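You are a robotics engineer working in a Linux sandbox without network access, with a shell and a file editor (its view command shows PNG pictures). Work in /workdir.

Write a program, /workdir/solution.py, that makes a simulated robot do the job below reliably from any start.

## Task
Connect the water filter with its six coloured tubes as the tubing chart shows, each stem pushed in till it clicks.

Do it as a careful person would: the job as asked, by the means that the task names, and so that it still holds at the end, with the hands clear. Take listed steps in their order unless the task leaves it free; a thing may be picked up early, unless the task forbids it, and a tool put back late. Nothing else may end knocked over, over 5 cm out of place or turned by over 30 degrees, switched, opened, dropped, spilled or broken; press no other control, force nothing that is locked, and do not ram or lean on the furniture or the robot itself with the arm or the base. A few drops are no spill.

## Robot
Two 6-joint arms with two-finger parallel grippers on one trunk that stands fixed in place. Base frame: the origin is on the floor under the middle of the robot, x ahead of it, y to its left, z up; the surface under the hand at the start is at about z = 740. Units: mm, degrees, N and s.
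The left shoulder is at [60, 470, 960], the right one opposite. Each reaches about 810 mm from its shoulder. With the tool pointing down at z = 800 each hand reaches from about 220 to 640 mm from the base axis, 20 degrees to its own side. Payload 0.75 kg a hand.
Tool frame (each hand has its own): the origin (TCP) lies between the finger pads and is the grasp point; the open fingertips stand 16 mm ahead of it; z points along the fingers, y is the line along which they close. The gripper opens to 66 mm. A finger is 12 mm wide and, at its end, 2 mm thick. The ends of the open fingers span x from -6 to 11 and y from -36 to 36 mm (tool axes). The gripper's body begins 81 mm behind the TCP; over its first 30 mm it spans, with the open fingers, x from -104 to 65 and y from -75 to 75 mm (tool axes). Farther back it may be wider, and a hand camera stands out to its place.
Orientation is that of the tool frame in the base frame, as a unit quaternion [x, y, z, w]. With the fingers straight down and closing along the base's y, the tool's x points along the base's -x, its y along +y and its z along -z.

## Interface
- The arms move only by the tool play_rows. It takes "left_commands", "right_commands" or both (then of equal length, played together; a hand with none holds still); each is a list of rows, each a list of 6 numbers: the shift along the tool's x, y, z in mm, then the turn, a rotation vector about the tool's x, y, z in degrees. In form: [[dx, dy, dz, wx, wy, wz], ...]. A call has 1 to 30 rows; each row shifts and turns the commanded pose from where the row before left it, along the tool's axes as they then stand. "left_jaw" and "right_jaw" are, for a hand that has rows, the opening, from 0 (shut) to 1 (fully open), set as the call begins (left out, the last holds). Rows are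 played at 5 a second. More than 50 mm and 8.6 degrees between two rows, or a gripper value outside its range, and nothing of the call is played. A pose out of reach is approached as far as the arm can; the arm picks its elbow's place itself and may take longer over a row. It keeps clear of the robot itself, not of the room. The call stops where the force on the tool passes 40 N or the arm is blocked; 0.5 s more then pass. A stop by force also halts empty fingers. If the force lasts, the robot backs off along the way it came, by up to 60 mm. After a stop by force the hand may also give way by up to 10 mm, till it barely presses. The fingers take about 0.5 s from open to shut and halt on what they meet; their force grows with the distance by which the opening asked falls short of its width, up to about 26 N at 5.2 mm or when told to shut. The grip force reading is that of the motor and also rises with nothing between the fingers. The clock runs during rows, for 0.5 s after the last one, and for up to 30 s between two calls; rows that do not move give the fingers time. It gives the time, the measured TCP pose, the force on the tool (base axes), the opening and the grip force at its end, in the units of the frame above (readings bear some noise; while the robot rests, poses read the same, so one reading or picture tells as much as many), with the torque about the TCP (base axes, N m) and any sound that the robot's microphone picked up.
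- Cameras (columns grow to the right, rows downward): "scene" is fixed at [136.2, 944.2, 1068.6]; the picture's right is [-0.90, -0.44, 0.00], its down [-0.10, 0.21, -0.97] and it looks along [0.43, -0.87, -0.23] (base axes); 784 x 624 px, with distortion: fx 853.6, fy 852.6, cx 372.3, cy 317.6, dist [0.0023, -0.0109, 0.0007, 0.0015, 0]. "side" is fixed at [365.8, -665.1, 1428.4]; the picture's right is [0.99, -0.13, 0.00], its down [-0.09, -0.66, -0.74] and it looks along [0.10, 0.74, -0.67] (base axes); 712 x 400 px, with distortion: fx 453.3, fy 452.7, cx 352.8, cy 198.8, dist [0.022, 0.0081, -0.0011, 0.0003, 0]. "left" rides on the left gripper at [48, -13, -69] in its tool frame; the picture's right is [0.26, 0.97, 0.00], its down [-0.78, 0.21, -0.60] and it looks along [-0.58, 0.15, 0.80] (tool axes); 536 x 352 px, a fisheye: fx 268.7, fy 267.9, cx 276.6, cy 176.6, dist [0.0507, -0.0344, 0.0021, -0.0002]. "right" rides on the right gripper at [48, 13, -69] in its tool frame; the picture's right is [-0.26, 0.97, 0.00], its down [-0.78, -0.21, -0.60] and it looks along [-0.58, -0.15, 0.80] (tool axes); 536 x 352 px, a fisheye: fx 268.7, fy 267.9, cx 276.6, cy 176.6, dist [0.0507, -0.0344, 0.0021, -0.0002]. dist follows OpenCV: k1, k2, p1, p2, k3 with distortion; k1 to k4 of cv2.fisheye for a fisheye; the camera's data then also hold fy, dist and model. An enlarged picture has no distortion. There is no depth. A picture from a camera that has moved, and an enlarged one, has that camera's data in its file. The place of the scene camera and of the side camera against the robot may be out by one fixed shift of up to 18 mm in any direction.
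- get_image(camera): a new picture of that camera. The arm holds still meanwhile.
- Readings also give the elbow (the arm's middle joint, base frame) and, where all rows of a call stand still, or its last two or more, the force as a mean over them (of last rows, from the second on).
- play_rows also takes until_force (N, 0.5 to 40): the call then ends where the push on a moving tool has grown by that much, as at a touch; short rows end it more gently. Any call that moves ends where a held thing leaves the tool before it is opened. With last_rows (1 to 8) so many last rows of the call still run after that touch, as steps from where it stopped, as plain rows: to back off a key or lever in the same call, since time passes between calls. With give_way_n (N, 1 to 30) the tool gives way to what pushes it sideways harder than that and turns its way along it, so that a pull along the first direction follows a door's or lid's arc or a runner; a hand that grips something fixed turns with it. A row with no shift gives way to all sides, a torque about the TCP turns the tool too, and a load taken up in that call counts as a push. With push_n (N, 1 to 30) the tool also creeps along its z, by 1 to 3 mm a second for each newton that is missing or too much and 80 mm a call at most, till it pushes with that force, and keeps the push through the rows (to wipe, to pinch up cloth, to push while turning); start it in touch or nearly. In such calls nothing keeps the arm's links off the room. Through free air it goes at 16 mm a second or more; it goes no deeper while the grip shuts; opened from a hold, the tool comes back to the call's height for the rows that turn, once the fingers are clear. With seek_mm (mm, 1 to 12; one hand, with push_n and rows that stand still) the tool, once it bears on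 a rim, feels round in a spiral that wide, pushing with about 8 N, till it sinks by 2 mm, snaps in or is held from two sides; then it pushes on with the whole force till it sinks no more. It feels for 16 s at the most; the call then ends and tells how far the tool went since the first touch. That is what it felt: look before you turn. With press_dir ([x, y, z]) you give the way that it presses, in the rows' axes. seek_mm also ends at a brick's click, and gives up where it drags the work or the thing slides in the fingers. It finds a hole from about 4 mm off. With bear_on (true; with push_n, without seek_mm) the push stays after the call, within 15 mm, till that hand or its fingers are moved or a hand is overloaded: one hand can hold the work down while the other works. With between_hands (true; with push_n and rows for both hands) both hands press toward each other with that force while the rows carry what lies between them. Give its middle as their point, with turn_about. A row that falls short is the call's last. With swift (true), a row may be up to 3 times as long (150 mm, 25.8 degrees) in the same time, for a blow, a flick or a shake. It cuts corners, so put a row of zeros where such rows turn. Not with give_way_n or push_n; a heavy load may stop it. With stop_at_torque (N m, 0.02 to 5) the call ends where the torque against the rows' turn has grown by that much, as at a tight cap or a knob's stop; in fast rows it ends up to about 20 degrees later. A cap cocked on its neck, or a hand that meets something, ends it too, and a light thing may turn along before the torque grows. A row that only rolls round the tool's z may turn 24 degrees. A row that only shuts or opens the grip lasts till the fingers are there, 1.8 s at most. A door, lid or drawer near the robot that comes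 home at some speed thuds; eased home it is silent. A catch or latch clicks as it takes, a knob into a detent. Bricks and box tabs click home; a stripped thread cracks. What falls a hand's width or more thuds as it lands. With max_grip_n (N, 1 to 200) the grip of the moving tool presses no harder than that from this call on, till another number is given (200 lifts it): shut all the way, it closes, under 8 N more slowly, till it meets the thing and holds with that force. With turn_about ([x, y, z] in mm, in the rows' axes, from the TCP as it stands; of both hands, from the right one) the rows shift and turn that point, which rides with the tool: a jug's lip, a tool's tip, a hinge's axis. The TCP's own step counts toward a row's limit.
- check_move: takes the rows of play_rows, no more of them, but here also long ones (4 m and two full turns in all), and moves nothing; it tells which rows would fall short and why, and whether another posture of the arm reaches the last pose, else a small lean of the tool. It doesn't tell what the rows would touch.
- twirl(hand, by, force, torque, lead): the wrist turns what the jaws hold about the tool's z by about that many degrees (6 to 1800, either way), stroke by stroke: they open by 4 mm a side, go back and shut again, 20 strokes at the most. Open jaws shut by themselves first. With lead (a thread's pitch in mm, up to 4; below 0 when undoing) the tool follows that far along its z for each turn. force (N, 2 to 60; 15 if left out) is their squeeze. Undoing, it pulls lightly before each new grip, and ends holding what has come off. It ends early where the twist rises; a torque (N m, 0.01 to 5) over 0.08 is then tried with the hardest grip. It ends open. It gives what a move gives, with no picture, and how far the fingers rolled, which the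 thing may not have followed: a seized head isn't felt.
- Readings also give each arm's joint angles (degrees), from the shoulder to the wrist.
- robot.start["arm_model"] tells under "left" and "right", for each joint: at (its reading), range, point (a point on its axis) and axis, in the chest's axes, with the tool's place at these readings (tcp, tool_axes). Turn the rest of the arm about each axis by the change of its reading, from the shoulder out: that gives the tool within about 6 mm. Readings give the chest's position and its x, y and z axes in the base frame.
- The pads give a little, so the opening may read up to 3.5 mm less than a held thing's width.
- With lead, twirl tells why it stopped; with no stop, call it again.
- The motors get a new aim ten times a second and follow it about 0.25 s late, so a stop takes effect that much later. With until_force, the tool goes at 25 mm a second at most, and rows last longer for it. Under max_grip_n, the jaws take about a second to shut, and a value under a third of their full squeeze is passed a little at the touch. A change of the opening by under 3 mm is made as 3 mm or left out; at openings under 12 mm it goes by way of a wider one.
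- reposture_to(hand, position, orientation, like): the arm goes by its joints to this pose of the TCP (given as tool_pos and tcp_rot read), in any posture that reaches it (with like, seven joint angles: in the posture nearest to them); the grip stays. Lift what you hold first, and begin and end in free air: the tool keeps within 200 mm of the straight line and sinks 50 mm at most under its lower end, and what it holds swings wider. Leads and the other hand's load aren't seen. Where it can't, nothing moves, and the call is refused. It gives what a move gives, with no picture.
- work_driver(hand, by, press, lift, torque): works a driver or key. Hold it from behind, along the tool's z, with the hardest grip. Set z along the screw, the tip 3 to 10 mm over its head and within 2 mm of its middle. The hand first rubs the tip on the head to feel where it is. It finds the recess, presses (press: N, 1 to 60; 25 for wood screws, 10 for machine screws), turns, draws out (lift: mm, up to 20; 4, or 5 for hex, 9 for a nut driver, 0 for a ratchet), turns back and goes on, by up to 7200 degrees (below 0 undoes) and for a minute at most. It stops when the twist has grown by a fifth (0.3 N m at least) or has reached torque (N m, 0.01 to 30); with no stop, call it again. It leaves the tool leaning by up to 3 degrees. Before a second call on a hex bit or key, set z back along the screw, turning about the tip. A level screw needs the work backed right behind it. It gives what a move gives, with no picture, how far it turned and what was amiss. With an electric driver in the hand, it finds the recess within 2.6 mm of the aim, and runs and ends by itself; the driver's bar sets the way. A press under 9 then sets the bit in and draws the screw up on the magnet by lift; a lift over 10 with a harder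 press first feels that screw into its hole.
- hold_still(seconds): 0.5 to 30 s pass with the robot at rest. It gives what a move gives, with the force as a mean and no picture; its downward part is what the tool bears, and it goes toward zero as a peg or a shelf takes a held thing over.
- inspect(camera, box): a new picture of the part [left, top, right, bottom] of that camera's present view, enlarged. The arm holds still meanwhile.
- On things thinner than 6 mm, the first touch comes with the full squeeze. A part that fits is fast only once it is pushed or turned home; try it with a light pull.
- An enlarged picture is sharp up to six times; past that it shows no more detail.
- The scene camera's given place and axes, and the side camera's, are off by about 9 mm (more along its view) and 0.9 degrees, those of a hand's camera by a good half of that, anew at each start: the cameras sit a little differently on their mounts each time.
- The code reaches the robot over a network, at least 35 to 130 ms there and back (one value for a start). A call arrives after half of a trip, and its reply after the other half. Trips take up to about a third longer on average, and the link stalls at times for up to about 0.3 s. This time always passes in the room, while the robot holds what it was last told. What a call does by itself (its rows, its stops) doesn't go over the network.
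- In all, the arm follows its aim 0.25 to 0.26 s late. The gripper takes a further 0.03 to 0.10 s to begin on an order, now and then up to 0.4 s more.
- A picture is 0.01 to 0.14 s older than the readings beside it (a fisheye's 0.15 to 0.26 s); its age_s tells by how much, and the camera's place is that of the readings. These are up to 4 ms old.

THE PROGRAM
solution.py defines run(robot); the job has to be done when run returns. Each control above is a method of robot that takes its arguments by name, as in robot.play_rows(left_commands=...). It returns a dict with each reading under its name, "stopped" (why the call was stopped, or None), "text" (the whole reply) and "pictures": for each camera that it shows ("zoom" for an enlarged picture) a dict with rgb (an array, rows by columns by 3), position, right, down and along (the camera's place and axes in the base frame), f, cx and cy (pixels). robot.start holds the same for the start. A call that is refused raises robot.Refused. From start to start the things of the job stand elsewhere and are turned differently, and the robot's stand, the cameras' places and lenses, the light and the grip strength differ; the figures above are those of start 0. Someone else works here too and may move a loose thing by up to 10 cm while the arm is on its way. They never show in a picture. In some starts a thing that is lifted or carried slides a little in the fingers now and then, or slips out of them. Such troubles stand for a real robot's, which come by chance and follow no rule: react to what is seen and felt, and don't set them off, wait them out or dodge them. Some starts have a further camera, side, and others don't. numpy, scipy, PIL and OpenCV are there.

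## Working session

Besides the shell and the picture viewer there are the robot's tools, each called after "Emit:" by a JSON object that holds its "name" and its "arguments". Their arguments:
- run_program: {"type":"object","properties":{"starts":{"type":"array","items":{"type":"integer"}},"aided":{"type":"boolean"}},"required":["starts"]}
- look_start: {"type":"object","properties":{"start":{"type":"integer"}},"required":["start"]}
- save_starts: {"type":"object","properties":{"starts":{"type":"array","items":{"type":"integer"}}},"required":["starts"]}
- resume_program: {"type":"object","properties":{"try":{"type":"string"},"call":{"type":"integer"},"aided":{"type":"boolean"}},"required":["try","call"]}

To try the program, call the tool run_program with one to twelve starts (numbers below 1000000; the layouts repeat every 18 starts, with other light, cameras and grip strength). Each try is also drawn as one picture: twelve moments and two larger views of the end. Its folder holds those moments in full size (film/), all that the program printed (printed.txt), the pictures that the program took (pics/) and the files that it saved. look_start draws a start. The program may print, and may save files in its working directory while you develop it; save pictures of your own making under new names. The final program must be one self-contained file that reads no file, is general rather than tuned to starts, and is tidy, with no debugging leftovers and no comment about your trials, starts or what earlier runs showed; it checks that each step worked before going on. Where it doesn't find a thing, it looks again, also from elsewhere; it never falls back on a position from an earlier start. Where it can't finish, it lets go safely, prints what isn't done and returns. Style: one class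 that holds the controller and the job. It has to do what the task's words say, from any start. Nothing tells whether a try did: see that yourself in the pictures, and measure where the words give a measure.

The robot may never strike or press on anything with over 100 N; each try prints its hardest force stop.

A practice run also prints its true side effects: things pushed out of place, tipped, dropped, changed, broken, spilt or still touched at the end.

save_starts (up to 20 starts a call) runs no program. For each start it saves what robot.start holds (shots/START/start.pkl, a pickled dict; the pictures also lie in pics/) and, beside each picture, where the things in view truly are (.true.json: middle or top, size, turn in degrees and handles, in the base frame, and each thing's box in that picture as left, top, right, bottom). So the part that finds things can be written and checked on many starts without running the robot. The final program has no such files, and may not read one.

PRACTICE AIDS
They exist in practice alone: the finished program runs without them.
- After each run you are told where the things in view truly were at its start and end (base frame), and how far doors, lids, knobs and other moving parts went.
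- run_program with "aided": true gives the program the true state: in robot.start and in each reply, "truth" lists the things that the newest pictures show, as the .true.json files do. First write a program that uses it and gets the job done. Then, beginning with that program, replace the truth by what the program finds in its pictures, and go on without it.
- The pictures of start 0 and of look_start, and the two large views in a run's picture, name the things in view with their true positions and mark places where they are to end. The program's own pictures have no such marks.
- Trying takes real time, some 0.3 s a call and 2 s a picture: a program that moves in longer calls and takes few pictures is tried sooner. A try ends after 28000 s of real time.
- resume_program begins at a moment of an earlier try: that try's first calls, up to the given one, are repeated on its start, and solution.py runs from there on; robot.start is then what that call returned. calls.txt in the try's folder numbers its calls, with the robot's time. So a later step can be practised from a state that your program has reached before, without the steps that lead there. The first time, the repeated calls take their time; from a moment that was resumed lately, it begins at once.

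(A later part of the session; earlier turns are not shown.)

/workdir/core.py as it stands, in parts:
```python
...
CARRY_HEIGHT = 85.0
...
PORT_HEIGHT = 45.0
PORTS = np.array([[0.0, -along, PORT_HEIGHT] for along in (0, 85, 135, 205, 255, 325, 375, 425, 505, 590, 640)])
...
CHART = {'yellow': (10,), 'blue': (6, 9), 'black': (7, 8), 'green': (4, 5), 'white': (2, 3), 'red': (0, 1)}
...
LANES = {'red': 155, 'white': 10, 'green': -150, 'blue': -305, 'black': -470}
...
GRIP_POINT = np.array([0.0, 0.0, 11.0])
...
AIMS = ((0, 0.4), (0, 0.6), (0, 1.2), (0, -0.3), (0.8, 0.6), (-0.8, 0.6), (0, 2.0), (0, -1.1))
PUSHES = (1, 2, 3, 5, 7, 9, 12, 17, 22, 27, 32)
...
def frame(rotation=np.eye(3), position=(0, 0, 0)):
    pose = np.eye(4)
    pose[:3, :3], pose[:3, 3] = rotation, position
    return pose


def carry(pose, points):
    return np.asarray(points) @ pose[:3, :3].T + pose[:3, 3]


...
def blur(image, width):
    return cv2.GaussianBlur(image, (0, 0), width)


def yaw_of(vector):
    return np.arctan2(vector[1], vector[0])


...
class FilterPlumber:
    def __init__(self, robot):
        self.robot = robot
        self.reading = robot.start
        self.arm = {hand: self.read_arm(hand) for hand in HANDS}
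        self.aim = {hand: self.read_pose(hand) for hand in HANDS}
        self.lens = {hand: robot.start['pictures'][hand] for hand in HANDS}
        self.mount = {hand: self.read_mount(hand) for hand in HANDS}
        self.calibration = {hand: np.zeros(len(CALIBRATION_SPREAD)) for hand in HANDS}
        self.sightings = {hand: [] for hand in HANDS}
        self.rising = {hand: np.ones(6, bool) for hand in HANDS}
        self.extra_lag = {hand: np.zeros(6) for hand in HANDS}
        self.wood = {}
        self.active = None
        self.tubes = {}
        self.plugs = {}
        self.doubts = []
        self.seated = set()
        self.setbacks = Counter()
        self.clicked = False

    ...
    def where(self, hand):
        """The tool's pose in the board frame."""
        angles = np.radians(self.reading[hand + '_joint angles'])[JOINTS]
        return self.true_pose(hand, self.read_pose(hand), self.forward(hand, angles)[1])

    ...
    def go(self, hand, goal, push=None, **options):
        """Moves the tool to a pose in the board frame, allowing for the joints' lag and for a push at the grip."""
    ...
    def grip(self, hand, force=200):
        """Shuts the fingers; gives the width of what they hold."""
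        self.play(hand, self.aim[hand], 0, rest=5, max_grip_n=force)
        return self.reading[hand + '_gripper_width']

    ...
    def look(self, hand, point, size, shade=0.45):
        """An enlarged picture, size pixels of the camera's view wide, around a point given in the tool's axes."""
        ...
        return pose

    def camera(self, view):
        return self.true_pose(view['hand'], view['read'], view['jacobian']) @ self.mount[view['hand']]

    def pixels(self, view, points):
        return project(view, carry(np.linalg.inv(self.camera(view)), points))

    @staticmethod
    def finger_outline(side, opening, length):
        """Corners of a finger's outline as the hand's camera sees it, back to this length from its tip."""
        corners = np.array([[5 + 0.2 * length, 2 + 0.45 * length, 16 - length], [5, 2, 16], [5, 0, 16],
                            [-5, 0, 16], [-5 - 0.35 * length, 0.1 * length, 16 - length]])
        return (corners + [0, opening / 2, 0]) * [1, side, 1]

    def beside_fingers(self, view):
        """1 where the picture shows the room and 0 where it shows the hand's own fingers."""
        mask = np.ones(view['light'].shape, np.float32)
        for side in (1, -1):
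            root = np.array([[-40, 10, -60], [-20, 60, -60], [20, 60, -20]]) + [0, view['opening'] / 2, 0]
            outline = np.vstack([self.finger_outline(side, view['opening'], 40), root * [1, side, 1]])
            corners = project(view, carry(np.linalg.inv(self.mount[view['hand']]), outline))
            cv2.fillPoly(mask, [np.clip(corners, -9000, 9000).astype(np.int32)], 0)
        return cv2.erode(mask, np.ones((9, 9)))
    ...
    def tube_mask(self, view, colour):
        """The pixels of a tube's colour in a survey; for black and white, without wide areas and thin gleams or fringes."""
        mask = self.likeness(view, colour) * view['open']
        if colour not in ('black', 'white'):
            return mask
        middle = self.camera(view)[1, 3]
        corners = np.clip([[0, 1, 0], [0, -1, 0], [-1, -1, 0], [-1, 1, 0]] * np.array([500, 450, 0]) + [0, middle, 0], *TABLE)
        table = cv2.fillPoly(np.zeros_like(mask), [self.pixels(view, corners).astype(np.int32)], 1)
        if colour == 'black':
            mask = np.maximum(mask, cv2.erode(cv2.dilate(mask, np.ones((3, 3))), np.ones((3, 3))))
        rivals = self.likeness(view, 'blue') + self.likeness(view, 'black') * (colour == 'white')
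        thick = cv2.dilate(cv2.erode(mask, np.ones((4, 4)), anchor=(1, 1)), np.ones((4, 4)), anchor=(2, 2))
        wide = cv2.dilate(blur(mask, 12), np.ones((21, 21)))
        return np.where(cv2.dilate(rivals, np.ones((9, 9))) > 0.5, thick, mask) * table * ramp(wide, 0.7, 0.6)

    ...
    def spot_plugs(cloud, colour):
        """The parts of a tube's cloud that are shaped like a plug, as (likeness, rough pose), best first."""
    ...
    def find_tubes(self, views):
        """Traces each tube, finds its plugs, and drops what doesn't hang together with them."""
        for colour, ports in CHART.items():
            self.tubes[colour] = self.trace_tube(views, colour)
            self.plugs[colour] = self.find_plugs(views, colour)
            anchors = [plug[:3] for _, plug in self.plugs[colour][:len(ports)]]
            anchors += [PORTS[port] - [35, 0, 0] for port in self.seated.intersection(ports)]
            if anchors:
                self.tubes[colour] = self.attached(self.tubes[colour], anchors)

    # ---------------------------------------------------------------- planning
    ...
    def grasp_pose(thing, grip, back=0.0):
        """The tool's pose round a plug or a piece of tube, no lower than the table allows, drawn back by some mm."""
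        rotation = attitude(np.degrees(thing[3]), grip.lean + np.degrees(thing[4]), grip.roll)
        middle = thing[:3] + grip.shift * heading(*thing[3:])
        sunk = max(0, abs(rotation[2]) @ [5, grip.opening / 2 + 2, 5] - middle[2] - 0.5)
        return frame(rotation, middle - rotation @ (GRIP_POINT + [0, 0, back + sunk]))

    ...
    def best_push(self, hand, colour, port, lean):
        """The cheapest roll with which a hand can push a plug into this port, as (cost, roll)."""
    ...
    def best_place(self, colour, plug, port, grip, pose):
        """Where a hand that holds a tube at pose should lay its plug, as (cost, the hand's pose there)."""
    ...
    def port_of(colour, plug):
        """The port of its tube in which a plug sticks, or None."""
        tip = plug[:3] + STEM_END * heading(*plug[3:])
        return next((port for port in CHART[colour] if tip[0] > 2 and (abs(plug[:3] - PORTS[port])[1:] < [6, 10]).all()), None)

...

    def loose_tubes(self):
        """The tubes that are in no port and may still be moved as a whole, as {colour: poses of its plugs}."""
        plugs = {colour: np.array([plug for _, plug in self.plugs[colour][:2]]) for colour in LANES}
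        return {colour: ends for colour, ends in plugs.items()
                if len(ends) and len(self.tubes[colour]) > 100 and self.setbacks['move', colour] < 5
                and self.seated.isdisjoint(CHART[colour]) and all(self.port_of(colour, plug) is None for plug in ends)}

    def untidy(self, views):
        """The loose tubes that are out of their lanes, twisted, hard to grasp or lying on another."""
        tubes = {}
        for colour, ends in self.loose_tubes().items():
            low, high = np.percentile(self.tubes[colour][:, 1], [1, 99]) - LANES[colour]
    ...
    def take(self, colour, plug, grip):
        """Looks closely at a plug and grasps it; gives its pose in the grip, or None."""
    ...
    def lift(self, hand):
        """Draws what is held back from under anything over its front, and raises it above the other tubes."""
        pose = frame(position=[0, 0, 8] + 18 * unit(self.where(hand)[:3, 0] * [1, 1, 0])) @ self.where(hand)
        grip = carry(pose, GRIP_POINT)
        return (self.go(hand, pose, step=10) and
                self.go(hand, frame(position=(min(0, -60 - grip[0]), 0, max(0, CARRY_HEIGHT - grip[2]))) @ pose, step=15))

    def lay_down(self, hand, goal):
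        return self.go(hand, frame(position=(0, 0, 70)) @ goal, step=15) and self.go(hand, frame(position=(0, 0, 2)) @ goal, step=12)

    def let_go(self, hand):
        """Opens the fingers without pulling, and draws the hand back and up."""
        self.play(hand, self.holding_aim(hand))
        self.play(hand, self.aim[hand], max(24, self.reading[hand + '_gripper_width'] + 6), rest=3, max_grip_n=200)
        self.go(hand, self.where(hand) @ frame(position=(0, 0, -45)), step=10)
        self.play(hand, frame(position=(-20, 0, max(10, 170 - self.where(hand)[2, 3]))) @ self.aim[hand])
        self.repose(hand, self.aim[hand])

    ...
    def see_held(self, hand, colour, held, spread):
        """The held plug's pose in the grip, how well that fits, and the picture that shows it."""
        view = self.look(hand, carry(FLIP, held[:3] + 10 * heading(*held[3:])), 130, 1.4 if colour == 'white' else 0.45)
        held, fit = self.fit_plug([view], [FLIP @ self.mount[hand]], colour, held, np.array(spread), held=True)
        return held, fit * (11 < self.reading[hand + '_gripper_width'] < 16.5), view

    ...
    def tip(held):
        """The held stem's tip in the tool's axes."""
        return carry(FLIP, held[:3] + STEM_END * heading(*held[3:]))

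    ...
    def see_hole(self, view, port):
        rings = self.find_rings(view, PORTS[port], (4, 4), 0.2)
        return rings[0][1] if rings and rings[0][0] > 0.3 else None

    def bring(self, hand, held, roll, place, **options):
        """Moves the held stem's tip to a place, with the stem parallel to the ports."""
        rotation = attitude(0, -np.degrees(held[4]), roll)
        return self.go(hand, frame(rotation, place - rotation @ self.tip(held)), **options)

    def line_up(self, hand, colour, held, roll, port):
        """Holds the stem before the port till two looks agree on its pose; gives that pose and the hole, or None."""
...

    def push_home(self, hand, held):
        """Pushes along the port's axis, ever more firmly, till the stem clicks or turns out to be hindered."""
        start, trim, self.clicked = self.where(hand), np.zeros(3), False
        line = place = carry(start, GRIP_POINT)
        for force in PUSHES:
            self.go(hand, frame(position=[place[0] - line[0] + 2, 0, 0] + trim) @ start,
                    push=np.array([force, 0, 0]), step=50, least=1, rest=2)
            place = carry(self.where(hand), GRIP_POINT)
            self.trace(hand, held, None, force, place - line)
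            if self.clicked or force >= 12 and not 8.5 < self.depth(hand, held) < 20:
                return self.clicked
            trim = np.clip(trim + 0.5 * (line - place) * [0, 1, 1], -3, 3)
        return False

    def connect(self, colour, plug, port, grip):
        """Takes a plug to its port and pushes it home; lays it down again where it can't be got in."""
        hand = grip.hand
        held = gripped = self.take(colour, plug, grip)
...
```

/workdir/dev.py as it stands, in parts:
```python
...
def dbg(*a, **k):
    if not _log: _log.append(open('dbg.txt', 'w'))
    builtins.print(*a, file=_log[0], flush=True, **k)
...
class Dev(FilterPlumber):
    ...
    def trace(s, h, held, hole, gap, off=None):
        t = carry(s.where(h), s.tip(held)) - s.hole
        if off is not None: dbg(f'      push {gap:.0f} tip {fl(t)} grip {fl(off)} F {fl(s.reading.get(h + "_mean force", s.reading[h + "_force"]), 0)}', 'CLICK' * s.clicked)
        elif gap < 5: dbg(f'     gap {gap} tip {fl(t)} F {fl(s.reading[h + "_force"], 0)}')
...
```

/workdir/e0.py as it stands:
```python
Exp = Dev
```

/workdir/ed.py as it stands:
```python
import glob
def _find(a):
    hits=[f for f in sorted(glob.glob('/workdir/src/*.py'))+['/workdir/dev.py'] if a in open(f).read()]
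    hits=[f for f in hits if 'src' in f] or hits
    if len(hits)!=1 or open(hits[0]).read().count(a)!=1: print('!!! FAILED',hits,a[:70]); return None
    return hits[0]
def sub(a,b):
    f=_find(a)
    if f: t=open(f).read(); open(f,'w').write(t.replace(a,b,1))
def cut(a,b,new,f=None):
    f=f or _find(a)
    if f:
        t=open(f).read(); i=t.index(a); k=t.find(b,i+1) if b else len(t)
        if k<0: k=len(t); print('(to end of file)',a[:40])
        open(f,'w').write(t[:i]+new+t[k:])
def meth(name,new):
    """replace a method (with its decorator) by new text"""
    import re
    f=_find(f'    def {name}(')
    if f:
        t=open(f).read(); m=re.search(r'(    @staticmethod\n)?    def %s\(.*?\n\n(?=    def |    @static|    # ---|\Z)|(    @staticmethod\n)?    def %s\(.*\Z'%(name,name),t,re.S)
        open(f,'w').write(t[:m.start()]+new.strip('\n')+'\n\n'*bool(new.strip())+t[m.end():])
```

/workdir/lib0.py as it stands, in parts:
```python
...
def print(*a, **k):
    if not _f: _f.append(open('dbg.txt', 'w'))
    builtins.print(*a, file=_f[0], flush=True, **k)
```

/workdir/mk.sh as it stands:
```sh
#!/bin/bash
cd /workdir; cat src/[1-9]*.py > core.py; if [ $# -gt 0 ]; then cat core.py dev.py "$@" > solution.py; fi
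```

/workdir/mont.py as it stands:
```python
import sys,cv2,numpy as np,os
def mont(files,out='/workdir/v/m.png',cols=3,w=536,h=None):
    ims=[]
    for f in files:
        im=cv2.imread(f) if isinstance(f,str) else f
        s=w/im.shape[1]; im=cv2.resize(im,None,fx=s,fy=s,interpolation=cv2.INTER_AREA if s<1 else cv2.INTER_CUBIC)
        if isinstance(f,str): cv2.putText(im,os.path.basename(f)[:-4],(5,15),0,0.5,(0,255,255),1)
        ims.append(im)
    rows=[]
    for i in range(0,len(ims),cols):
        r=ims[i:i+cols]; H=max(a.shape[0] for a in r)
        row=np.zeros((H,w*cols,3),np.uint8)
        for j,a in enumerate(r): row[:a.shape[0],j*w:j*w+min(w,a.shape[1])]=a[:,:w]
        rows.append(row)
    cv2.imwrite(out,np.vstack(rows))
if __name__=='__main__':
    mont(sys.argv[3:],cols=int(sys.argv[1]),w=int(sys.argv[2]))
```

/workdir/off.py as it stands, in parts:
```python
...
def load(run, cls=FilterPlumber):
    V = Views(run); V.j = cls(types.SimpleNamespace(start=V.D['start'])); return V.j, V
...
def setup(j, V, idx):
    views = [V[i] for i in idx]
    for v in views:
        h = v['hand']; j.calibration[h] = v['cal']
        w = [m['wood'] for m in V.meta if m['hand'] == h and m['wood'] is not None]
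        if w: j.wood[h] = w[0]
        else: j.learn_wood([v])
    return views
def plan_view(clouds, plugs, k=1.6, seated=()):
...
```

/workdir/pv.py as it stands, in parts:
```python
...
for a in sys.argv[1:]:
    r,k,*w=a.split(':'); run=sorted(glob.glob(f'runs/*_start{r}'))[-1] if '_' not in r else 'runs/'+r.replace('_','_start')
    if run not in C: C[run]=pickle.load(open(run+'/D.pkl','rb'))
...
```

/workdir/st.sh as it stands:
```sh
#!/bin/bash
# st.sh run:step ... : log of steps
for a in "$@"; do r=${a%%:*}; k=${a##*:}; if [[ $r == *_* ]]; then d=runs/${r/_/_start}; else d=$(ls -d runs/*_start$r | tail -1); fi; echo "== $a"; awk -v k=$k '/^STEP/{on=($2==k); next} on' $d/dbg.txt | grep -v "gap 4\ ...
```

View /workdir/v/m.png

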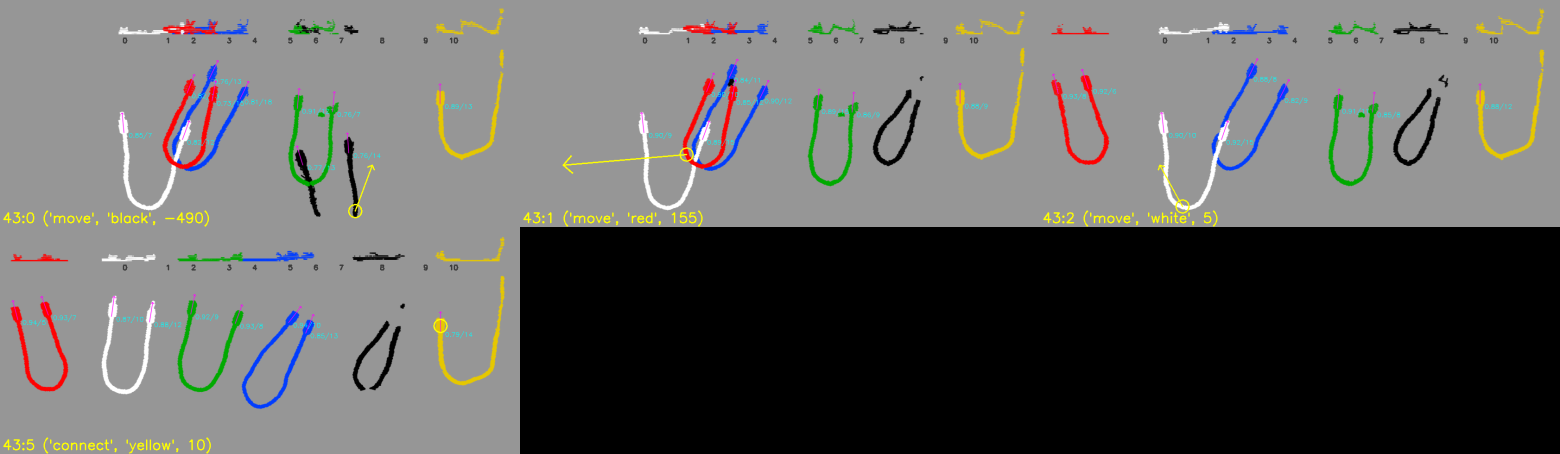

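View /workdir/runs/029_start43/film.png

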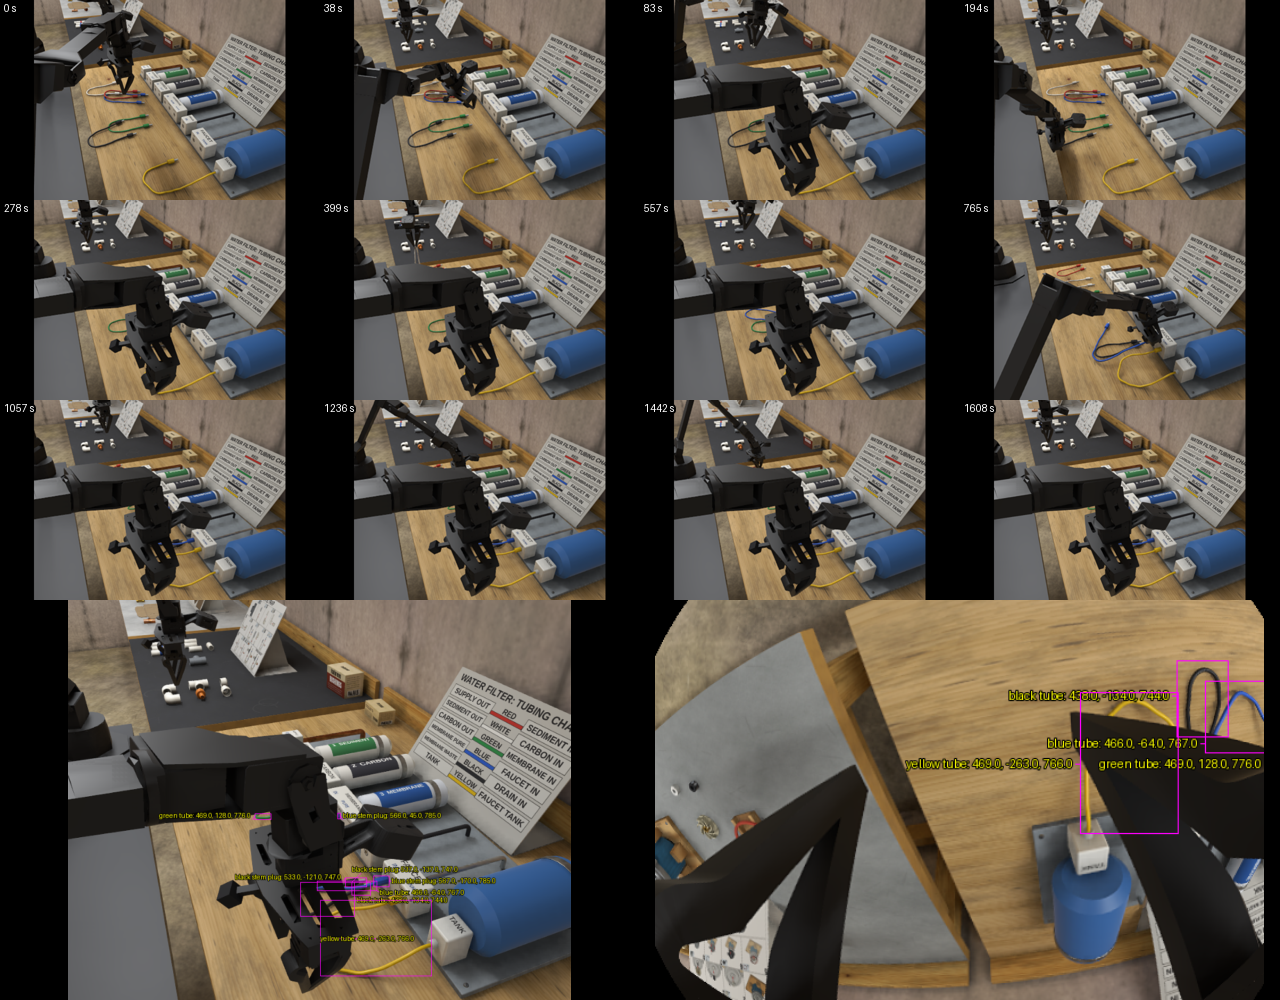

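```bash
cd /workdir; ./st.sh 43:10 43:11 | grep -v "push" | head -90; cat t27.py
```

```text
== 43:10
CONNECT white port 3 cost 0 at -92 -55 12 -9 -4 grip 2 left 18 10 -2 26
  v166 take white -91.7 -52.5 9.4 -8.3 -2.7 fit 0.66
  v167 take white -91.8 -52.3 9.8 -8.0 -3.0 fit 0.55
  grip 13.8 call 631
  v168 held white 0.6 -0.3 -12.8 0.8 -17.3 fit 0.39 tip -27.3 0.1 21.2 w 13.8
  v169 held white 0.8 -0.4 -12.9 0.8 -17.8 fit 0.35 tip -27.5 0.0 21.5 w 13.7
    hole 0.0 0.9 -0.2
    hole 0.0 0.9 -0.6
     gap -1 tip -0.1 0.2 -0.4 F -11 6 4
     gap -5 tip 0.7 -0.3 -0.8 F -24 10 5
  v171 held white 1.1 -0.4 -12.6 0.9 -15.8 fit 0.33 tip -28.0 0.1 20.2 w 13.7
    hole 0.0 0.6 -0.3
     gap -1 tip -0.4 0.6 -0.3 F -14 7 2
     gap -5 tip 3.5 0.2 -0.2 F -15 6 2
     gap -8 tip 4.8 0.3 -0.3 F -20 9 3
  v172 held white 1.0 -0.3 -12.4 0.8 -14.1 fit 0.35 tip -28.2 0.1 19.2 w 13.7
    hole 0.0 1.0 -0.4
     gap -1 tip 0.5 0.4 0.9 F -16 7 2
     gap -5 tip 4.0 -0.2 0.0 F -16 8 2
     gap -8 tip 5.2 -0.3 0.0 F -22 9 4
   STOP 675 stopped in row 3 (left hand): the force on the tool passed its limit at 40 N (the readings are from after the stop); the command
RESULT white 3 True call 680
== 43:11
CONNECT white port 2 cost 0 at -54 -96 10 28 -6 grip 1 left 18 0 -2 26
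  v180 take white -52.4 -93.8 9.3 30.2 -3.4 fit 0.63
  v181 take white -52.6 -93.9 10.0 30.3 -4.2 fit 0.63
  grip 14.4 call 706
  v182 held white 2.3 -0.5 -10.5 0.9 -18.4 fit 0.42 tip -28.9 -0.1 19.3 w 14.4
  v183 held white 2.2 -0.5 -10.7 1.3 -18.0 fit 0.32 tip -28.8 0.1 19.3 w 14.4
    hole 0.0 1.0 -0.5
    hole 0.0 1.0 -0.5
     gap -1 tip 0.6 -0.3 0.5 F -13 4 2
     gap -5 tip 3.0 -0.2 0.4 F -16 5 4
     gap -8 tip 3.7 -0.4 -0.1 F -21 6 6
  v185 held white 2.5 -0.7 -11.0 1.8 -15.0 fit 0.30 tip -29.5 0.1 18.3 w 14.2
    hole 0.0 1.0 -0.6
     gap -1 tip 0.9 0.3 0.4 F -13 3 2
     gap -5 tip 4.0 -0.2 0.2 F -17 6 3
     gap -8 tip 4.5 -0.3 -0.7 F -22 7 5
  v186 held white 2.7 -0.5 -11.3 1.7 -12.0 fit 0.35 tip -30.1 0.2 17.1 w 13.8
    hole 0.0 0.7 -0.6
     gap -1 tip -0.1 0.2 1.7 F -16 4 3
     gap -5 tip 3.5 0.2 -0.0 F -17 5 2
     gap -8 tip 4.4 0.2 -0.0 F -19 6 3
  v187 held white 2.7 -0.7 -10.9 2.0 -11.1 fit 0.34 tip -30.2 0.2 16.3 w 13.7
    hole 0.0 0.9 -0.4
     gap -1 tip -0.0 0.8 -1.1 F -14 5 2
     gap -5 tip 0.4 0.4 -1.4 F -17 5 7
  v188 held white 2.9 -1.0 -10.6 2.9 -9.8 fit 0.32 tip -30.4 0.4 15.4 w 13.7
    hole 0.0 1.0 -0.9
     gap -1 tip 0.6 1.0 1.1 F -15 5 2
     gap -5 tip 3.2 -0.1 0.1 F -17 5 2
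     gap -8 tip 4.2 -0.2 0.2 F -20 6 4
  v189 held white 2.8 -1.1 -10.4 3.1 -9.1 fit 0.32 tip -30.4 0.4 14.8 w 13.7
    hole 0.0 0.9 -0.9
     gap -1 tip 0.6 -0.6 0.1 F -15 4 1
     gap -5 tip 0.8 -0.7 -0.1 F -18 6 6
  v190 held white 2.6 -1.1 -10.2 3.2 -7.0 fit 0.31 tip -30.4 0.5 13.6 w 13.7
    hole 0.0 0.8 -1.0
     gap -1 tip 0.9 -0.3 1.1 F -17 5 2
     gap -5 tip 3.3 -0.1 0.4 F -19 5 2
     gap -8 tip 4.1 -0.0 0.2 F -17 5 5
  v191 held white 2.5 -1.0 -10.1 3.0 -5.7 fit 0.33 tip -30.4 0.4 12.8 w 13.7
    hole 0.0 0.8 -0.5
     gap -1 tip 0.5 0.0 -0.7 F -16 4 2
     gap -5 tip 0.8 -0.2 -0.8 F -23 7 5
RESULT white 2 False call 805
from off import *
import sys, itertools
ims=[]; row=int(sys.argv[1])
for r in sys.argv[2:]:
    j,V=load(glob.glob(f'runs/02[78]_start{r}')[0]); views=setup(j,V,V.D['steps'][row]['views']); t=time.time()
    j.tubes=C={c:j.trace_tube(views,c) for c in CHART}; P={c:j.find_plugs(views,c) for c in CHART}; out=[]
    j.tubes=C={c:j.attached(C[c],[p for _,p in P[c][:2-(c=='yellow')]]) for c in CHART}
    for a,b in itertools.combinations(CHART,2):
        n,m=j.lies_across(views,a,b),j.lies_across(views,b,a)
        if n+m>3: out.append(f'{a}/{b} {n:.0f}:{m:.0f}')
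    print(r,f'{time.time()-t:.0f}s',out,[len(P[c]) for c in CHART])
    im=plan_view(C,P,1.1,j.seated)[90:570]; cv2.putText(im,r,(5,470),0,1,(0,255,255),2); ims.append(im)
mont(ims,cols=3,w=660)
```

```bash
cd /workdir; cat t24.py; ./st.sh 43:10 43:12 43:8| grep -A12 "gap -8" | grep -v "hole\|held"| head -70
```

```text
# entry statistics
import sys,re,glob,numpy as np
R=[]
for run in sys.argv[1:]:
    for s in open(run+'/dbg.txt').read().split('STEP ')[1:]:
        m=re.search(r'CONNECT (\w+) port (\d+) .* (left|right) (\S+) (\S+)',s)
        if not m: continue
        A=s.split('gap 4 ')[1:]
        for k,a in enumerate(A):
            g=lambda t:(lambda x:[float(v) for v in x.groups()] if x else [np.nan]*3)(re.search(t+r'tip (\S+) (\S+) (\S+) F',a))
            R.append((run[5:],s.split()[0],k,m[1],m[3],*g('^'),*g('gap -1 '),*g('gap -5 '),*g('gap -8 '),'push 1 ' in a))
ok=np.array([r[-1] for r in R]); k=np.array([r[2] for r in R]); X=np.array([r[5:-1] for r in R])
print('by attempt',[(i,int(ok[k==i].sum()),int((k==i).sum())) for i in range(8)])
for n,c in (('y@-1',4),('z@-1',5),('z@4',2)):
    print(n,' '.join(f'{lo:.2f}:{ok[m].sum()}/{m.sum()}' for lo in np.arange(-1.5,2.5,.25) for m in [(X[:,c]>=lo)&(X[:,c]<lo+.25)] if m.sum()))
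print('depth -5 ok',np.nanpercentile(X[ok,6],[0,10,50,90]),'fail',np.nanpercentile(X[~ok,6],[0,10,50,90,100]))
print('depth -8 ok',np.nanpercentile(X[ok,9],[0,10,50,90]),'fail',np.sort(X[~ok,9][~np.isnan(X[~ok,9])]))
for h in ('left','right'): m=np.array([r[4]==h for r in R])&(k==0); print(h,ok[m].sum(),m.sum())
for h in ('yellow','blue','black','green','white','red'): m=np.array([r[3]==h for r in R])&(k==0); print(h,ok[m].sum(),m.sum(),end='; ')
     gap -8 tip 4.8 0.3 -0.3 F -20 9 3
     gap -1 tip 0.5 0.4 0.9 F -16 7 2
     gap -5 tip 4.0 -0.2 0.0 F -16 8 2
     gap -8 tip 5.2 -0.3 0.0 F -22 9 4
      push 7 tip 9.5 -0.3 -0.1 grip 4.4 -0.2 0.3 F -27 9 3 
      push 9 tip 9.8 -0.5 -0.2 grip 4.7 -0.3 0.2 F -30 9 3 
      push 12 tip 12.2 -0.2 0.5 grip 7.0 0.1 0.7 F -30 8 2 
   STOP 675 stopped in row 3 (left hand): the force on the tool passed its limit at 40 N (the readings are from after the stop); the command
      push 17 tip 16.0 0.1 1.2 grip 10.8 0.4 1.2 F -34 8 -0 CLICK
RESULT white 3 True call 680
== 43:12
CONNECT white port 2 cost 0 at -29 -118 8 14 -8 grip 1 left 18 0 -2 26
  v199 take white -28.0 -116.0 8.8 14.3 -2.5 fit 0.56
  v200 take white -27.9 -115.5 8.5 14.4 -2.6 fit 0.44
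  grip 14.4 call 831
--
     gap -8 tip 5.5 -0.1 -0.9 F -17 5 3
      push 7 tip 9.4 -0.1 -1.1 grip 4.0 0.0 -0.1 F -21 5 -0 
      push 9 tip 11.1 -0.1 -0.8 grip 5.6 0.0 0.1 F -25 5 1 
      push 12 tip 11.9 -0.3 -1.1 grip 6.5 -0.3 -0.0 F -30 6 0 
      push 17 tip 14.8 -0.2 -0.1 grip 9.3 -0.2 0.9 F -36 7 -0 
   STOP 855 stopped in row 3 (left hand): the force on the tool passed its limit at 40 N (the readings are from after the stop); the command
      push 22 tip 18.1 0.4 1.1 grip 12.7 0.6 2.0 F -39 7 -1 CLICK
RESULT white 2 True call 860
== 43:8
CONNECT green port 5 cost 0 at -94 -226 8 -20 -3 grip 1 left 18 0 -2 26
  v140 take green -93.7 -222.6 7.5 -21.0 -0.9 fit 0.75
  v141 take green -94.2 -222.3 8.5 -20.8 -1.4 fit 0.59
  grip 13.7 call 506
--
     gap -8 tip 2.6 -2.4 -3.1 F -26 13 6
     gap -1 tip 1.6 0.6 -0.1 F -16 7 3
     gap -5 tip 4.3 -0.5 -0.6 F -18 9 3
     gap -8 tip 5.5 -0.4 -0.6 F -20 9 5
      push 7 tip 10.3 -0.3 -0.8 grip 4.8 0.2 -0.1 F -25 7 1 
      push 9 tip 11.5 -0.5 -1.0 grip 6.0 -0.1 -0.2 F -29 9 2 
      push 12 tip 12.7 -0.5 -0.9 grip 7.2 -0.2 -0.0 F -34 11 2 
   STOP 543 stopped in row 3 (left hand): the force on the tool passed its limit at 40 N (the readings are from after the stop); the command
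      push 17 tip 13.0 -0.3 -0.7 grip 7.5 0.0 0.2 F -39 11 2 
   STOP 544 stopped in row 4 (left hand): the force on the tool passed its limit at 40 N (the readings are from after the stop); the command
      push 22 tip 15.2 -0.1 -0.8 grip 9.8 0.1 0.2 F -35 6 -0 
   STOP 545 stopped in row 4 (left hand): the force on the tool passed its limit at 40 N (the readings are from after the stop); the command
      push 27 tip 15.3 -0.0 -0.8 grip 9.8 0.1 0.3 F -34 2 0 
   STOP 546 stopped in row 4 (left hand): the force on the tool passed its limit at 40 N (the readings are from after the stop); the command
      push 32 tip 15.6 0.1 -0.8 grip 10.1 -0.1 0.2 F -42 4 -5 CLICK
RESULT green 5 True call 551
```

```bash
cd /workdir; python3 t24.py runs/025_*; python3 - <<'EOF'
import re,glob,numpy as np
# when the depth at gap -8 was ok, what happened in the push
for run in sorted(glob.glob('runs/025_*')):
    for s in open(run+'/dbg.txt').read().split('STEP ')[1:]:
        for a in s.split('gap 4 ')[1:]:
            m=re.search(r'gap -8 tip (\S+) (\S+) (\S+) F (\S+)',a); n=re.search(r'gap -5 tip (\S+) (\S+) (\S+) F (\S+)',a)
            if m and float(m[1])<5.3: print(run[-7:],s.split()[0],n[1],m.groups(),[x for x in re.findall(r'push [1357] tip (\S+)',a)],'CLICK' in a)
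EOF
```

```text
by attempt [(0, 101, 128), (1, 17, 27), (2, 4, 8), (3, 0, 3), (4, 0, 2), (5, 0, 2), (6, 0, 1), (7, 0, 1)]
y@-1 -1.50:0/1 -1.25:2/3 -1.00:2/5 -0.75:6/8 -0.50:24/34 -0.25:16/28 0.00:30/41 0.25:17/19 0.50:14/17 0.75:5/7 1.00:3/5 1.50:1/1 1.75:1/1 2.00:0/1
z@-1 -1.25:0/2 -1.00:1/2 -0.75:1/5 -0.50:6/10 -0.25:13/19 0.00:28/36 0.25:15/23 0.50:33/38 0.75:13/18 1.00:9/12 1.25:2/3 1.50:1/4
z@4 -1.50:1/1 -1.25:0/1 -1.00:1/1 -0.75:4/6 -0.50:18/24 -0.25:8/13 0.00:22/33 0.25:18/24 0.50:27/36 0.75:10/15 1.00:7/11 1.25:2/3 1.50:2/2 1.75:1/1 2.00:1/1
depth -5 ok [2.2 3.2 4.  4.6] fail [0.2  1.18 2.65 3.61 3.7 ]
depth -8 ok [5.1 5.3 5.9 6.5] fail [2.6 2.6 2.8 2.8 2.9 2.9 2.9 3.  3.  3.1 3.1 3.2 3.2 3.2 3.2 3.3 3.3 3.5
 3.6 4.1 4.5 4.5 4.6 4.6 4.8 4.9 5.  5. ]
left 56 73
right 45 55
yellow 12 12; blue 18 26; black 18 23; green 16 22; white 20 25; red 17 20; start10 2 2.8 ('3.2', '0.6', '-0.8', '-17') [] False
start10 4 2.8 ('3.1', '0.3', '-1.1', '-19') [] False
start10 4 2.9 ('3.0', '1.8', '-0.1', '-17') [] False
start10 6 2.7 ('2.9', '-0.4', '-0.9', '-15') [] False
start11 4 2.5 ('2.6', '1.4', '-2.0', '-25') [] False
start11 6 2.9 ('3.0', '1.7', '-1.9', '-23') [] False
start11 9 2.7 ('2.9', '-0.7', '-1.9', '-27') [] False
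start11 9 2.7 ('2.8', '-0.4', '-0.9', '-28') [] False
start11 10 2.5 ('2.6', '-0.0', '-0.7', '-26') [] False
start11 15 2.8 ('4.6', '-1.4', '-2.3', '-13') [] False
start12 8 3.2 ('3.1', '-1.6', '-2.1', '-22') [] False
start13 5 4.3 ('5.1', '-0.7', '-0.7', '-14') ['5.3', '6.3', '6.8', '9.6'] True
start13 9 4.0 ('5.2', '-0.1', '-1.0', '-13') ['5.7', '6.8', '7.2', '10.1'] True
start13 11 2.8 ('5.0', '-0.1', '-1.6', '-11') [] False
_start2 1 3.9 ('5.2', '0.1', '-0.5', '-19') ['5.2', '7.0', '8.9', '9.2'] True
_start3 9 3.4 ('3.6', '-1.3', '-1.6', '-20') [] False
_start3 9 3.2 ('3.3', '-0.7', '-2.2', '-21') [] False
_start4 4 2.7 ('2.8', '-0.3', '-0.7', '-24') [] False
_start4 11 3.2 ('3.2', '-0.1', '-1.4', '-18') [] False
_start5 0 3.9 ('5.2', '-0.1', '0.1', '-19') ['5.7', '6.8', '9.6', '10.6'] True
_start5 6 3.7 ('3.2', '2.3', '-1.9', '-24') [] False
_start5 6 2.9 ('4.8', '1.5', '-1.9', '-17') [] False
_start5 9 2.8 ('2.9', '-1.4', '-2.2', '-20') [] False
_start6 2 3.1 ('3.2', '0.9', '-1.3', '-27') [] False
_start7 4 3.7 ('4.9', '-1.2', '-2.5', '-13') [] False
_start7 7 2.5 ('5.2', '-1.4', '-1.6', '-18') ['5.5', '5.7', '6.1', '6.8'] False
_start7 18 3.7 ('4.5', '-0.3', '-0.3', '-18') [] False
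_start7 18 3.7 ('4.6', '-0.2', '-0.5', '-22') [] False
_start7 18 3.7 ('4.5', '0.3', '-0.3', '-21') [] False
_start7 18 2.5 ('3.3', '-0.1', '-3.0', '-17') [] False
_start7 18 3.6 ('4.1', '-0.2', '-1.5', '-22') [] False
_start7 18 3.1 ('3.5', '-1.0', '0.1', '-21') [] False
_start9 12 3.2 ('5.0', '-0.6', '-0.7', '-16') [] False
```

```bash
cd /workdir; python3 - <<'EOF'
import re,glob,numpy as np
R=[]
for run in sorted(glob.glob('runs/025_*')+['runs/029_start43']):
    for s in open(run+'/dbg.txt').read().split('STEP ')[1:]:
        for a in s.split('gap 4 ')[1:]:
            P={int(f):float(x) for f,x in re.findall(r'push (\d+) tip (\S+)',a)}; m=re.search(r'gap -8 tip (\S+)',a)
            if P: R.append([float(m[1])]+[P.get(f,np.nan) for f in (1,3,5,7,9,12)]+['CLICK' in a])
R=np.array(R); ok=R[:,-1]>0
np.set_printoptions(precision=1,suppress=True)
print(np.nanpercentile(R[ok],[0,2,5,25,50,100],axis=0)); print(R[~ok]); print(np.nanpercentile(R[ok,4]-R[ok,0],[0,2,5,50]),np.nanpercentile(R[ok,5]-R[ok,0],[0,2,5,50]))
EOF
```

```text
[[ 5.1  5.2  5.8  6.8  8.6  9.   9.2  1. ]
 [ 5.2  5.4  6.4  7.2  9.2  9.8 11.2  1. ]
 [ 5.3  5.5  6.6  7.8  9.7 10.7 12.   1. ]
 [ 5.6  6.1  8.1  9.8 11.3 12.2 12.9  1. ]
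 [ 5.9  6.7  9.9 11.2 12.3 13.3 14.6  1. ]
 [ 7.   9.  14.1 17.1 18.8 18.4 18.6  1. ]]
[[ 5.8  6.9 10.1 11.3 11.8 12.2 12.8  0. ]
 [ 5.8  6.8 10.6 11.5 12.6 13.1 13.4  0. ]
 [ 5.2  5.5  5.7  6.1  6.8  7.2  7.5  0. ]]
[3.2 3.7 4.3 6.4] [3.6 4.6 5.3 7.3]
```

```bash
cd /workdir; cat > e_.py <<'EOF'
from ed import *
meth('enter','''
    def insert(self, hand, colour, held, port):
        """Brings the held stem into the port, aiming anew after each miss, and pushes it; tells whether it got in."""
        seen, fit, _ = self.see_held(hand, colour, held, [2, 0.4, 1.5, 0.02, 0.1])
        held = seen if fit > 0.33 else held
        roll, early = self.best_push(hand, colour, port, -np.degrees(held[4]))[1], 0.0
        if fit == 0 or not self.bring(hand, held, roll, PORTS[port] + [-50, 0, CARRY_HEIGHT - PORT_HEIGHT], step=15):
            return False
        for attempt, (aside, above) in enumerate(AIMS):
            lined_up = self.line_up(hand, colour, held, roll, port)
            if lined_up is None:
                return False
            held, hole = lined_up
            for gap in (23, 16, 10, 4, -1, -5, -8):
                if gap == -8 and self.depth(hand, held) < 2.2 - early:
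                    break
                place = hole + [-gap, aside, above + 0.6 * early]
                if not self.bring(hand, held, roll, place, least=1, push=np.zeros(3) if gap < 0 else None):
                    return False
                self.trace(hand, held, hole, gap)
                if gap == 16 and attempt == 0:
                    nearer = self.see_hole(self.look(hand, self.tip(held), 130), port)
                    hole = hole if nearer is None else nearer
            depth = self.depth(hand, held)
            if depth > 3.5 - early and self.push_home(hand, held):
                return True
            # A stem that meets the face early is farther from the camera, and so lower, than it looked.
            early = np.clip(0.6 - depth, 0, 1.5)
            if not self.go(hand, frame(position=(-16, 0, 0)) @ self.where(hand)) or depth < -4 and attempt:
                return False
        return False
''')
meth('push_home','''
    def push_home(self, hand, held):
        """Pushes along the port's axis, ever more firmly, till the stem clicks; tells whether it is in the port at all."""
        start, trim, self.clicked = self.where(hand), np.zeros(3), False
        line = place = carry(start, GRIP_POINT)
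        for force in PUSHES:
            self.go(hand, frame(position=[place[0] - line[0] + 2, 0, 0] + trim) @ start,
                    push=np.array([force, 0, 0]), step=50, least=1, rest=2)
            place, depth = carry(self.where(hand), GRIP_POINT), self.depth(hand, held)
            self.trace(hand, held, None, force, place - line)
            if self.clicked or depth > 20:
                break
            if force >= 7 and depth < 7.5 or force >= 12 and depth < 8.5:
                return False
            trim = np.clip(trim + 0.5 * (line - place) * [0, 1, 1], -3, 3)
        return True
''')
meth('connect','''
    def put_aside(self, colour, port, grip):
        """Lays a plug that is still in the fingers down where it can be grasped anew."""
        hand = grip.hand
        if self.reading[hand + '_gripper_width'] > 5 and self.lift(hand):
            plug = np.r_[carry(self.where(hand), GRIP_POINT), yaw_of(-self.where(hand)[:3, 0]), 0]
            pose = self.grasp_pose(plug, grip._replace(roll=np.clip(grip.roll, -10, 10)))
            goal = self.best_place(colour, plug, port, grip, pose)[1]
            if goal is not None:
                self.lay_down(hand, goal)

    def connect(self, colour, plug, port, grip):
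        """Takes a plug to its port and pushes it home, which only the click tells."""
        hand, held = grip.hand, self.take(colour, plug, grip)
        self.clicked = False
        if held is not None and self.port_of(colour, plug) is not None:
            self.push_home(hand, held)
        elif held is not None and not (self.lift(hand) and self.insert(hand, colour, held, port)):
            self.clicked = False
            self.put_aside(colour, port, grip)
        if self.clicked:
            self.seated.add(port)
        else:
            self.setbacks['connect', port] += 1
        self.let_go(hand)
''')
sub("wide = cv2.dilate(blur(mask, 12), np.ones((21, 21)))","wide = cv2.dilate(blur(mask, 20), np.ones((35, 35)))")
meth('attached','''
    @staticmethod
    def attached(cloud, anchors):
        """The part of a cloud that hangs together with any of these points or, without any, its largest part."""
        tree = cKDTree(np.vstack([*anchors, cloud])[:, :2])
        labels = connected_components(tree.sparse_distance_matrix(tree, 20, output_type='coo_matrix'), directed=False)[1]
        return cloud[np.isin(labels[len(anchors):], labels[:len(anchors)] if anchors else np.bincount(labels, minlength=1).argmax())]
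''')
sub('''            if anchors:
                self.tubes[colour] = self.attached(self.tubes[colour], anchors)
''','''            self.tubes[colour] = self.attached(self.tubes[colour], anchors)
''')
meth('loose_tubes','''
    def loose_tubes(self):
        """The tubes that are in no port and may still be moved as a whole, as {colour: poses of its ends}."""
        tubes = {}
        for colour in LANES:
            cloud, plugs = self.tubes[colour], [plug for _, plug in self.plugs[colour][:2]]
            if (len(cloud) > 100 and self.setbacks['move', colour] < 5 and self.seated.isdisjoint(CHART[colour])
                    and all(self.port_of(colour, plug) is None for plug in plugs)):
                tubes[colour] = np.array(plugs or [np.r_[cloud[cloud[:, 0].argmax()], 0, 0]])
        return tubes
''')
EOF
python3 e_.py; ./mk.sh; cat > t32.py <<'EOF'
# t32.py run:step[:survey]... : perceive again with the present code
from off import *
import sys
ims=[]
for a in sys.argv[1:]:
    r,k,*w=a.split(':'); run=sorted(glob.glob(f'runs/*_start{r}'))[-1] if '_' not in r else 'runs/'+r.replace('_','_start')
    j,V=load(run); s=V.D['steps'][int(k)]; j.seated=set(s['seated']); j.setbacks=Counter(s.get('setbacks',{})); v=s['surveys'][int(w[0])] if w else s
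    views=setup(j,V,v['views']); j.find_tubes(views); im=plan_view(j.tubes,j.plugs,1.1,j.seated)[40:530]
    print(a,[len(j.plugs[c]) for c in CHART],list(j.untidy(views)))
    cv2.putText(im,a,(5,480),0,1,(0,255,255),2); ims.append(im)
mont(ims,cols=3,w=520)
EOF
python3 t32.py 43:1 43:5 43:9 43:15 43:15:0 43:0; python3 -c "
from core import *
print(FilterPlumber.attached(np.zeros((0,3)),[]), FilterPlumber.attached(np.zeros((0,3)),[np.zeros(3)]), FilterPlumber.spot_plugs(np.zeros((0,3)),'red'))"
```

```text
43:1 [1, 2, 2, 2, 2, 2] ['red', 'white', 'green', 'blue', 'black']
43:5 [1, 2, 2, 2, 2, 2] ['black']
43:9 [0, 0, 2, 1, 2, 2] ['black']
43:15 [0, 0, 1, 0, 0, 0] ['black']
43:15:0 [0, 0, 2, 0, 0, 0] ['black']
43:0 [1, 2, 2, 2, 2, 2] ['red', 'white', 'green', 'blue', 'black']
[] [] []
```

View /workdir/v/m.png

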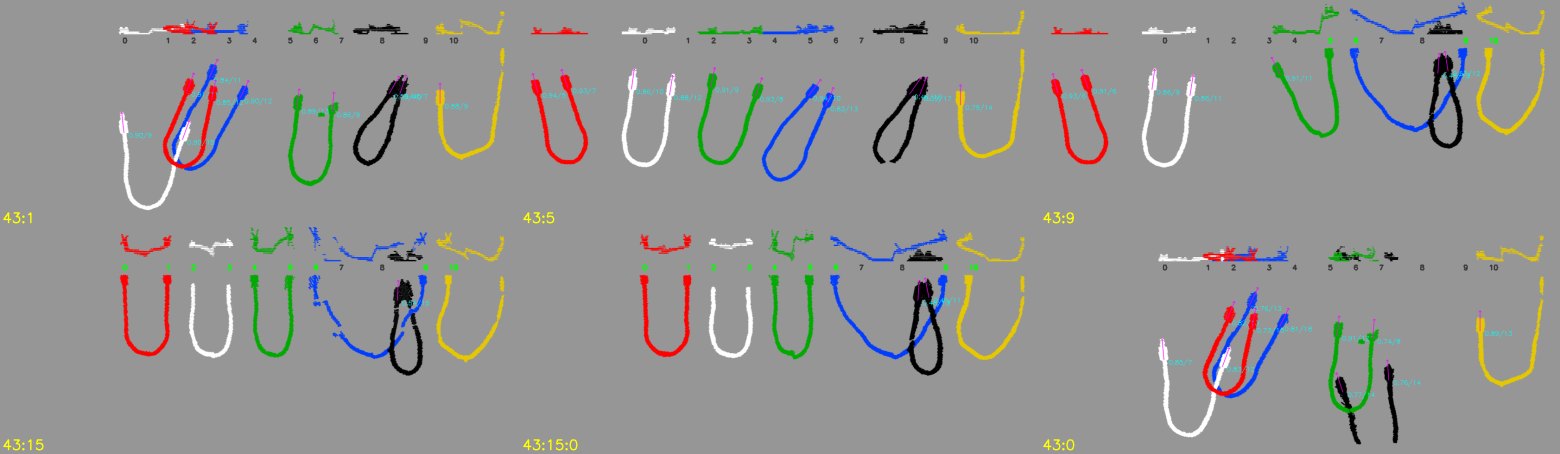

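```bash
cd /workdir; cat > t33.py <<'EOF'
from off import *
import sys
for r in sys.argv[1:]:
    j,V=load(glob.glob(f'runs/02[78]_start{r}')[0]); out=[]
    for k in (0,1):
        views=setup(j,V,V.D['steps'][k]['views']); j.find_tubes(views)
        out.append(''.join(str(len(j.plugs[c])) for c in CHART)+f" b{len(j.tubes['black'])} w{len(j.tubes['white'])} g{len(j.tubes['green'])}")
    print(r,out,flush=True)
EOF
(python3 t33.py 18 19 20 21 22 23 24 25 26 & python3 t33.py 27 28 29 30 31 32 33 34 35; wait) | sort -n; ./mk.sh e0.py
```

```text
18 ['122222 b2096 w2016 g2187', '122222 b1583 w1782 g1432']
19 ['122222 b1806 w1934 g1906', '122222 b2009 w1503 g1474']
20 ['122222 b1959 w1415 g1917', '122222 b1181 w1717 g1579']
21 ['122232 b1782 w1654 g1672', '122222 b1963 w1967 g1381']
22 ['122222 b2092 w1914 g1838', '122222 b1741 w1679 g1363']
23 ['122222 b1307 w827 g1922', '122222 b1989 w1492 g1543']
24 ['122222 b1901 w1232 g1613', '122222 b1507 w1823 g1597']
25 ['122222 b926 w1510 g1694', '122222 b1541 w2162 g1633']
26 ['122222 b1986 w1449 g1122', '122222 b2172 w1974 g1799']
27 ['122222 b1261 w1941 g1869', '122222 b2011 w1618 g1505']
28 ['122222 b1840 w1974 g1487', '122222 b1449 w1710 g1694']
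29 ['122222 b1899 w1782 g1337', '122222 b1575 w1649 g1559']
30 ['122222 b1981 w1843 g2058', '122222 b1810 w1730 g1508']
31 ['122222 b1791 w1834 g1748', '122222 b1919 w1790 g1026']
32 ['122222 b1885 w1870 g1870', '122222 b1427 w1499 g1159']
33 ['122222 b1763 w2046 g1353', '122222 b1540 w1652 g1908']
34 ['122222 b2114 w1787 g1754', '122222 b1383 w1728 g1894']
35 ['122222 b1527 w1726 g1767', '122222 b1883 w1507 g1429']
```

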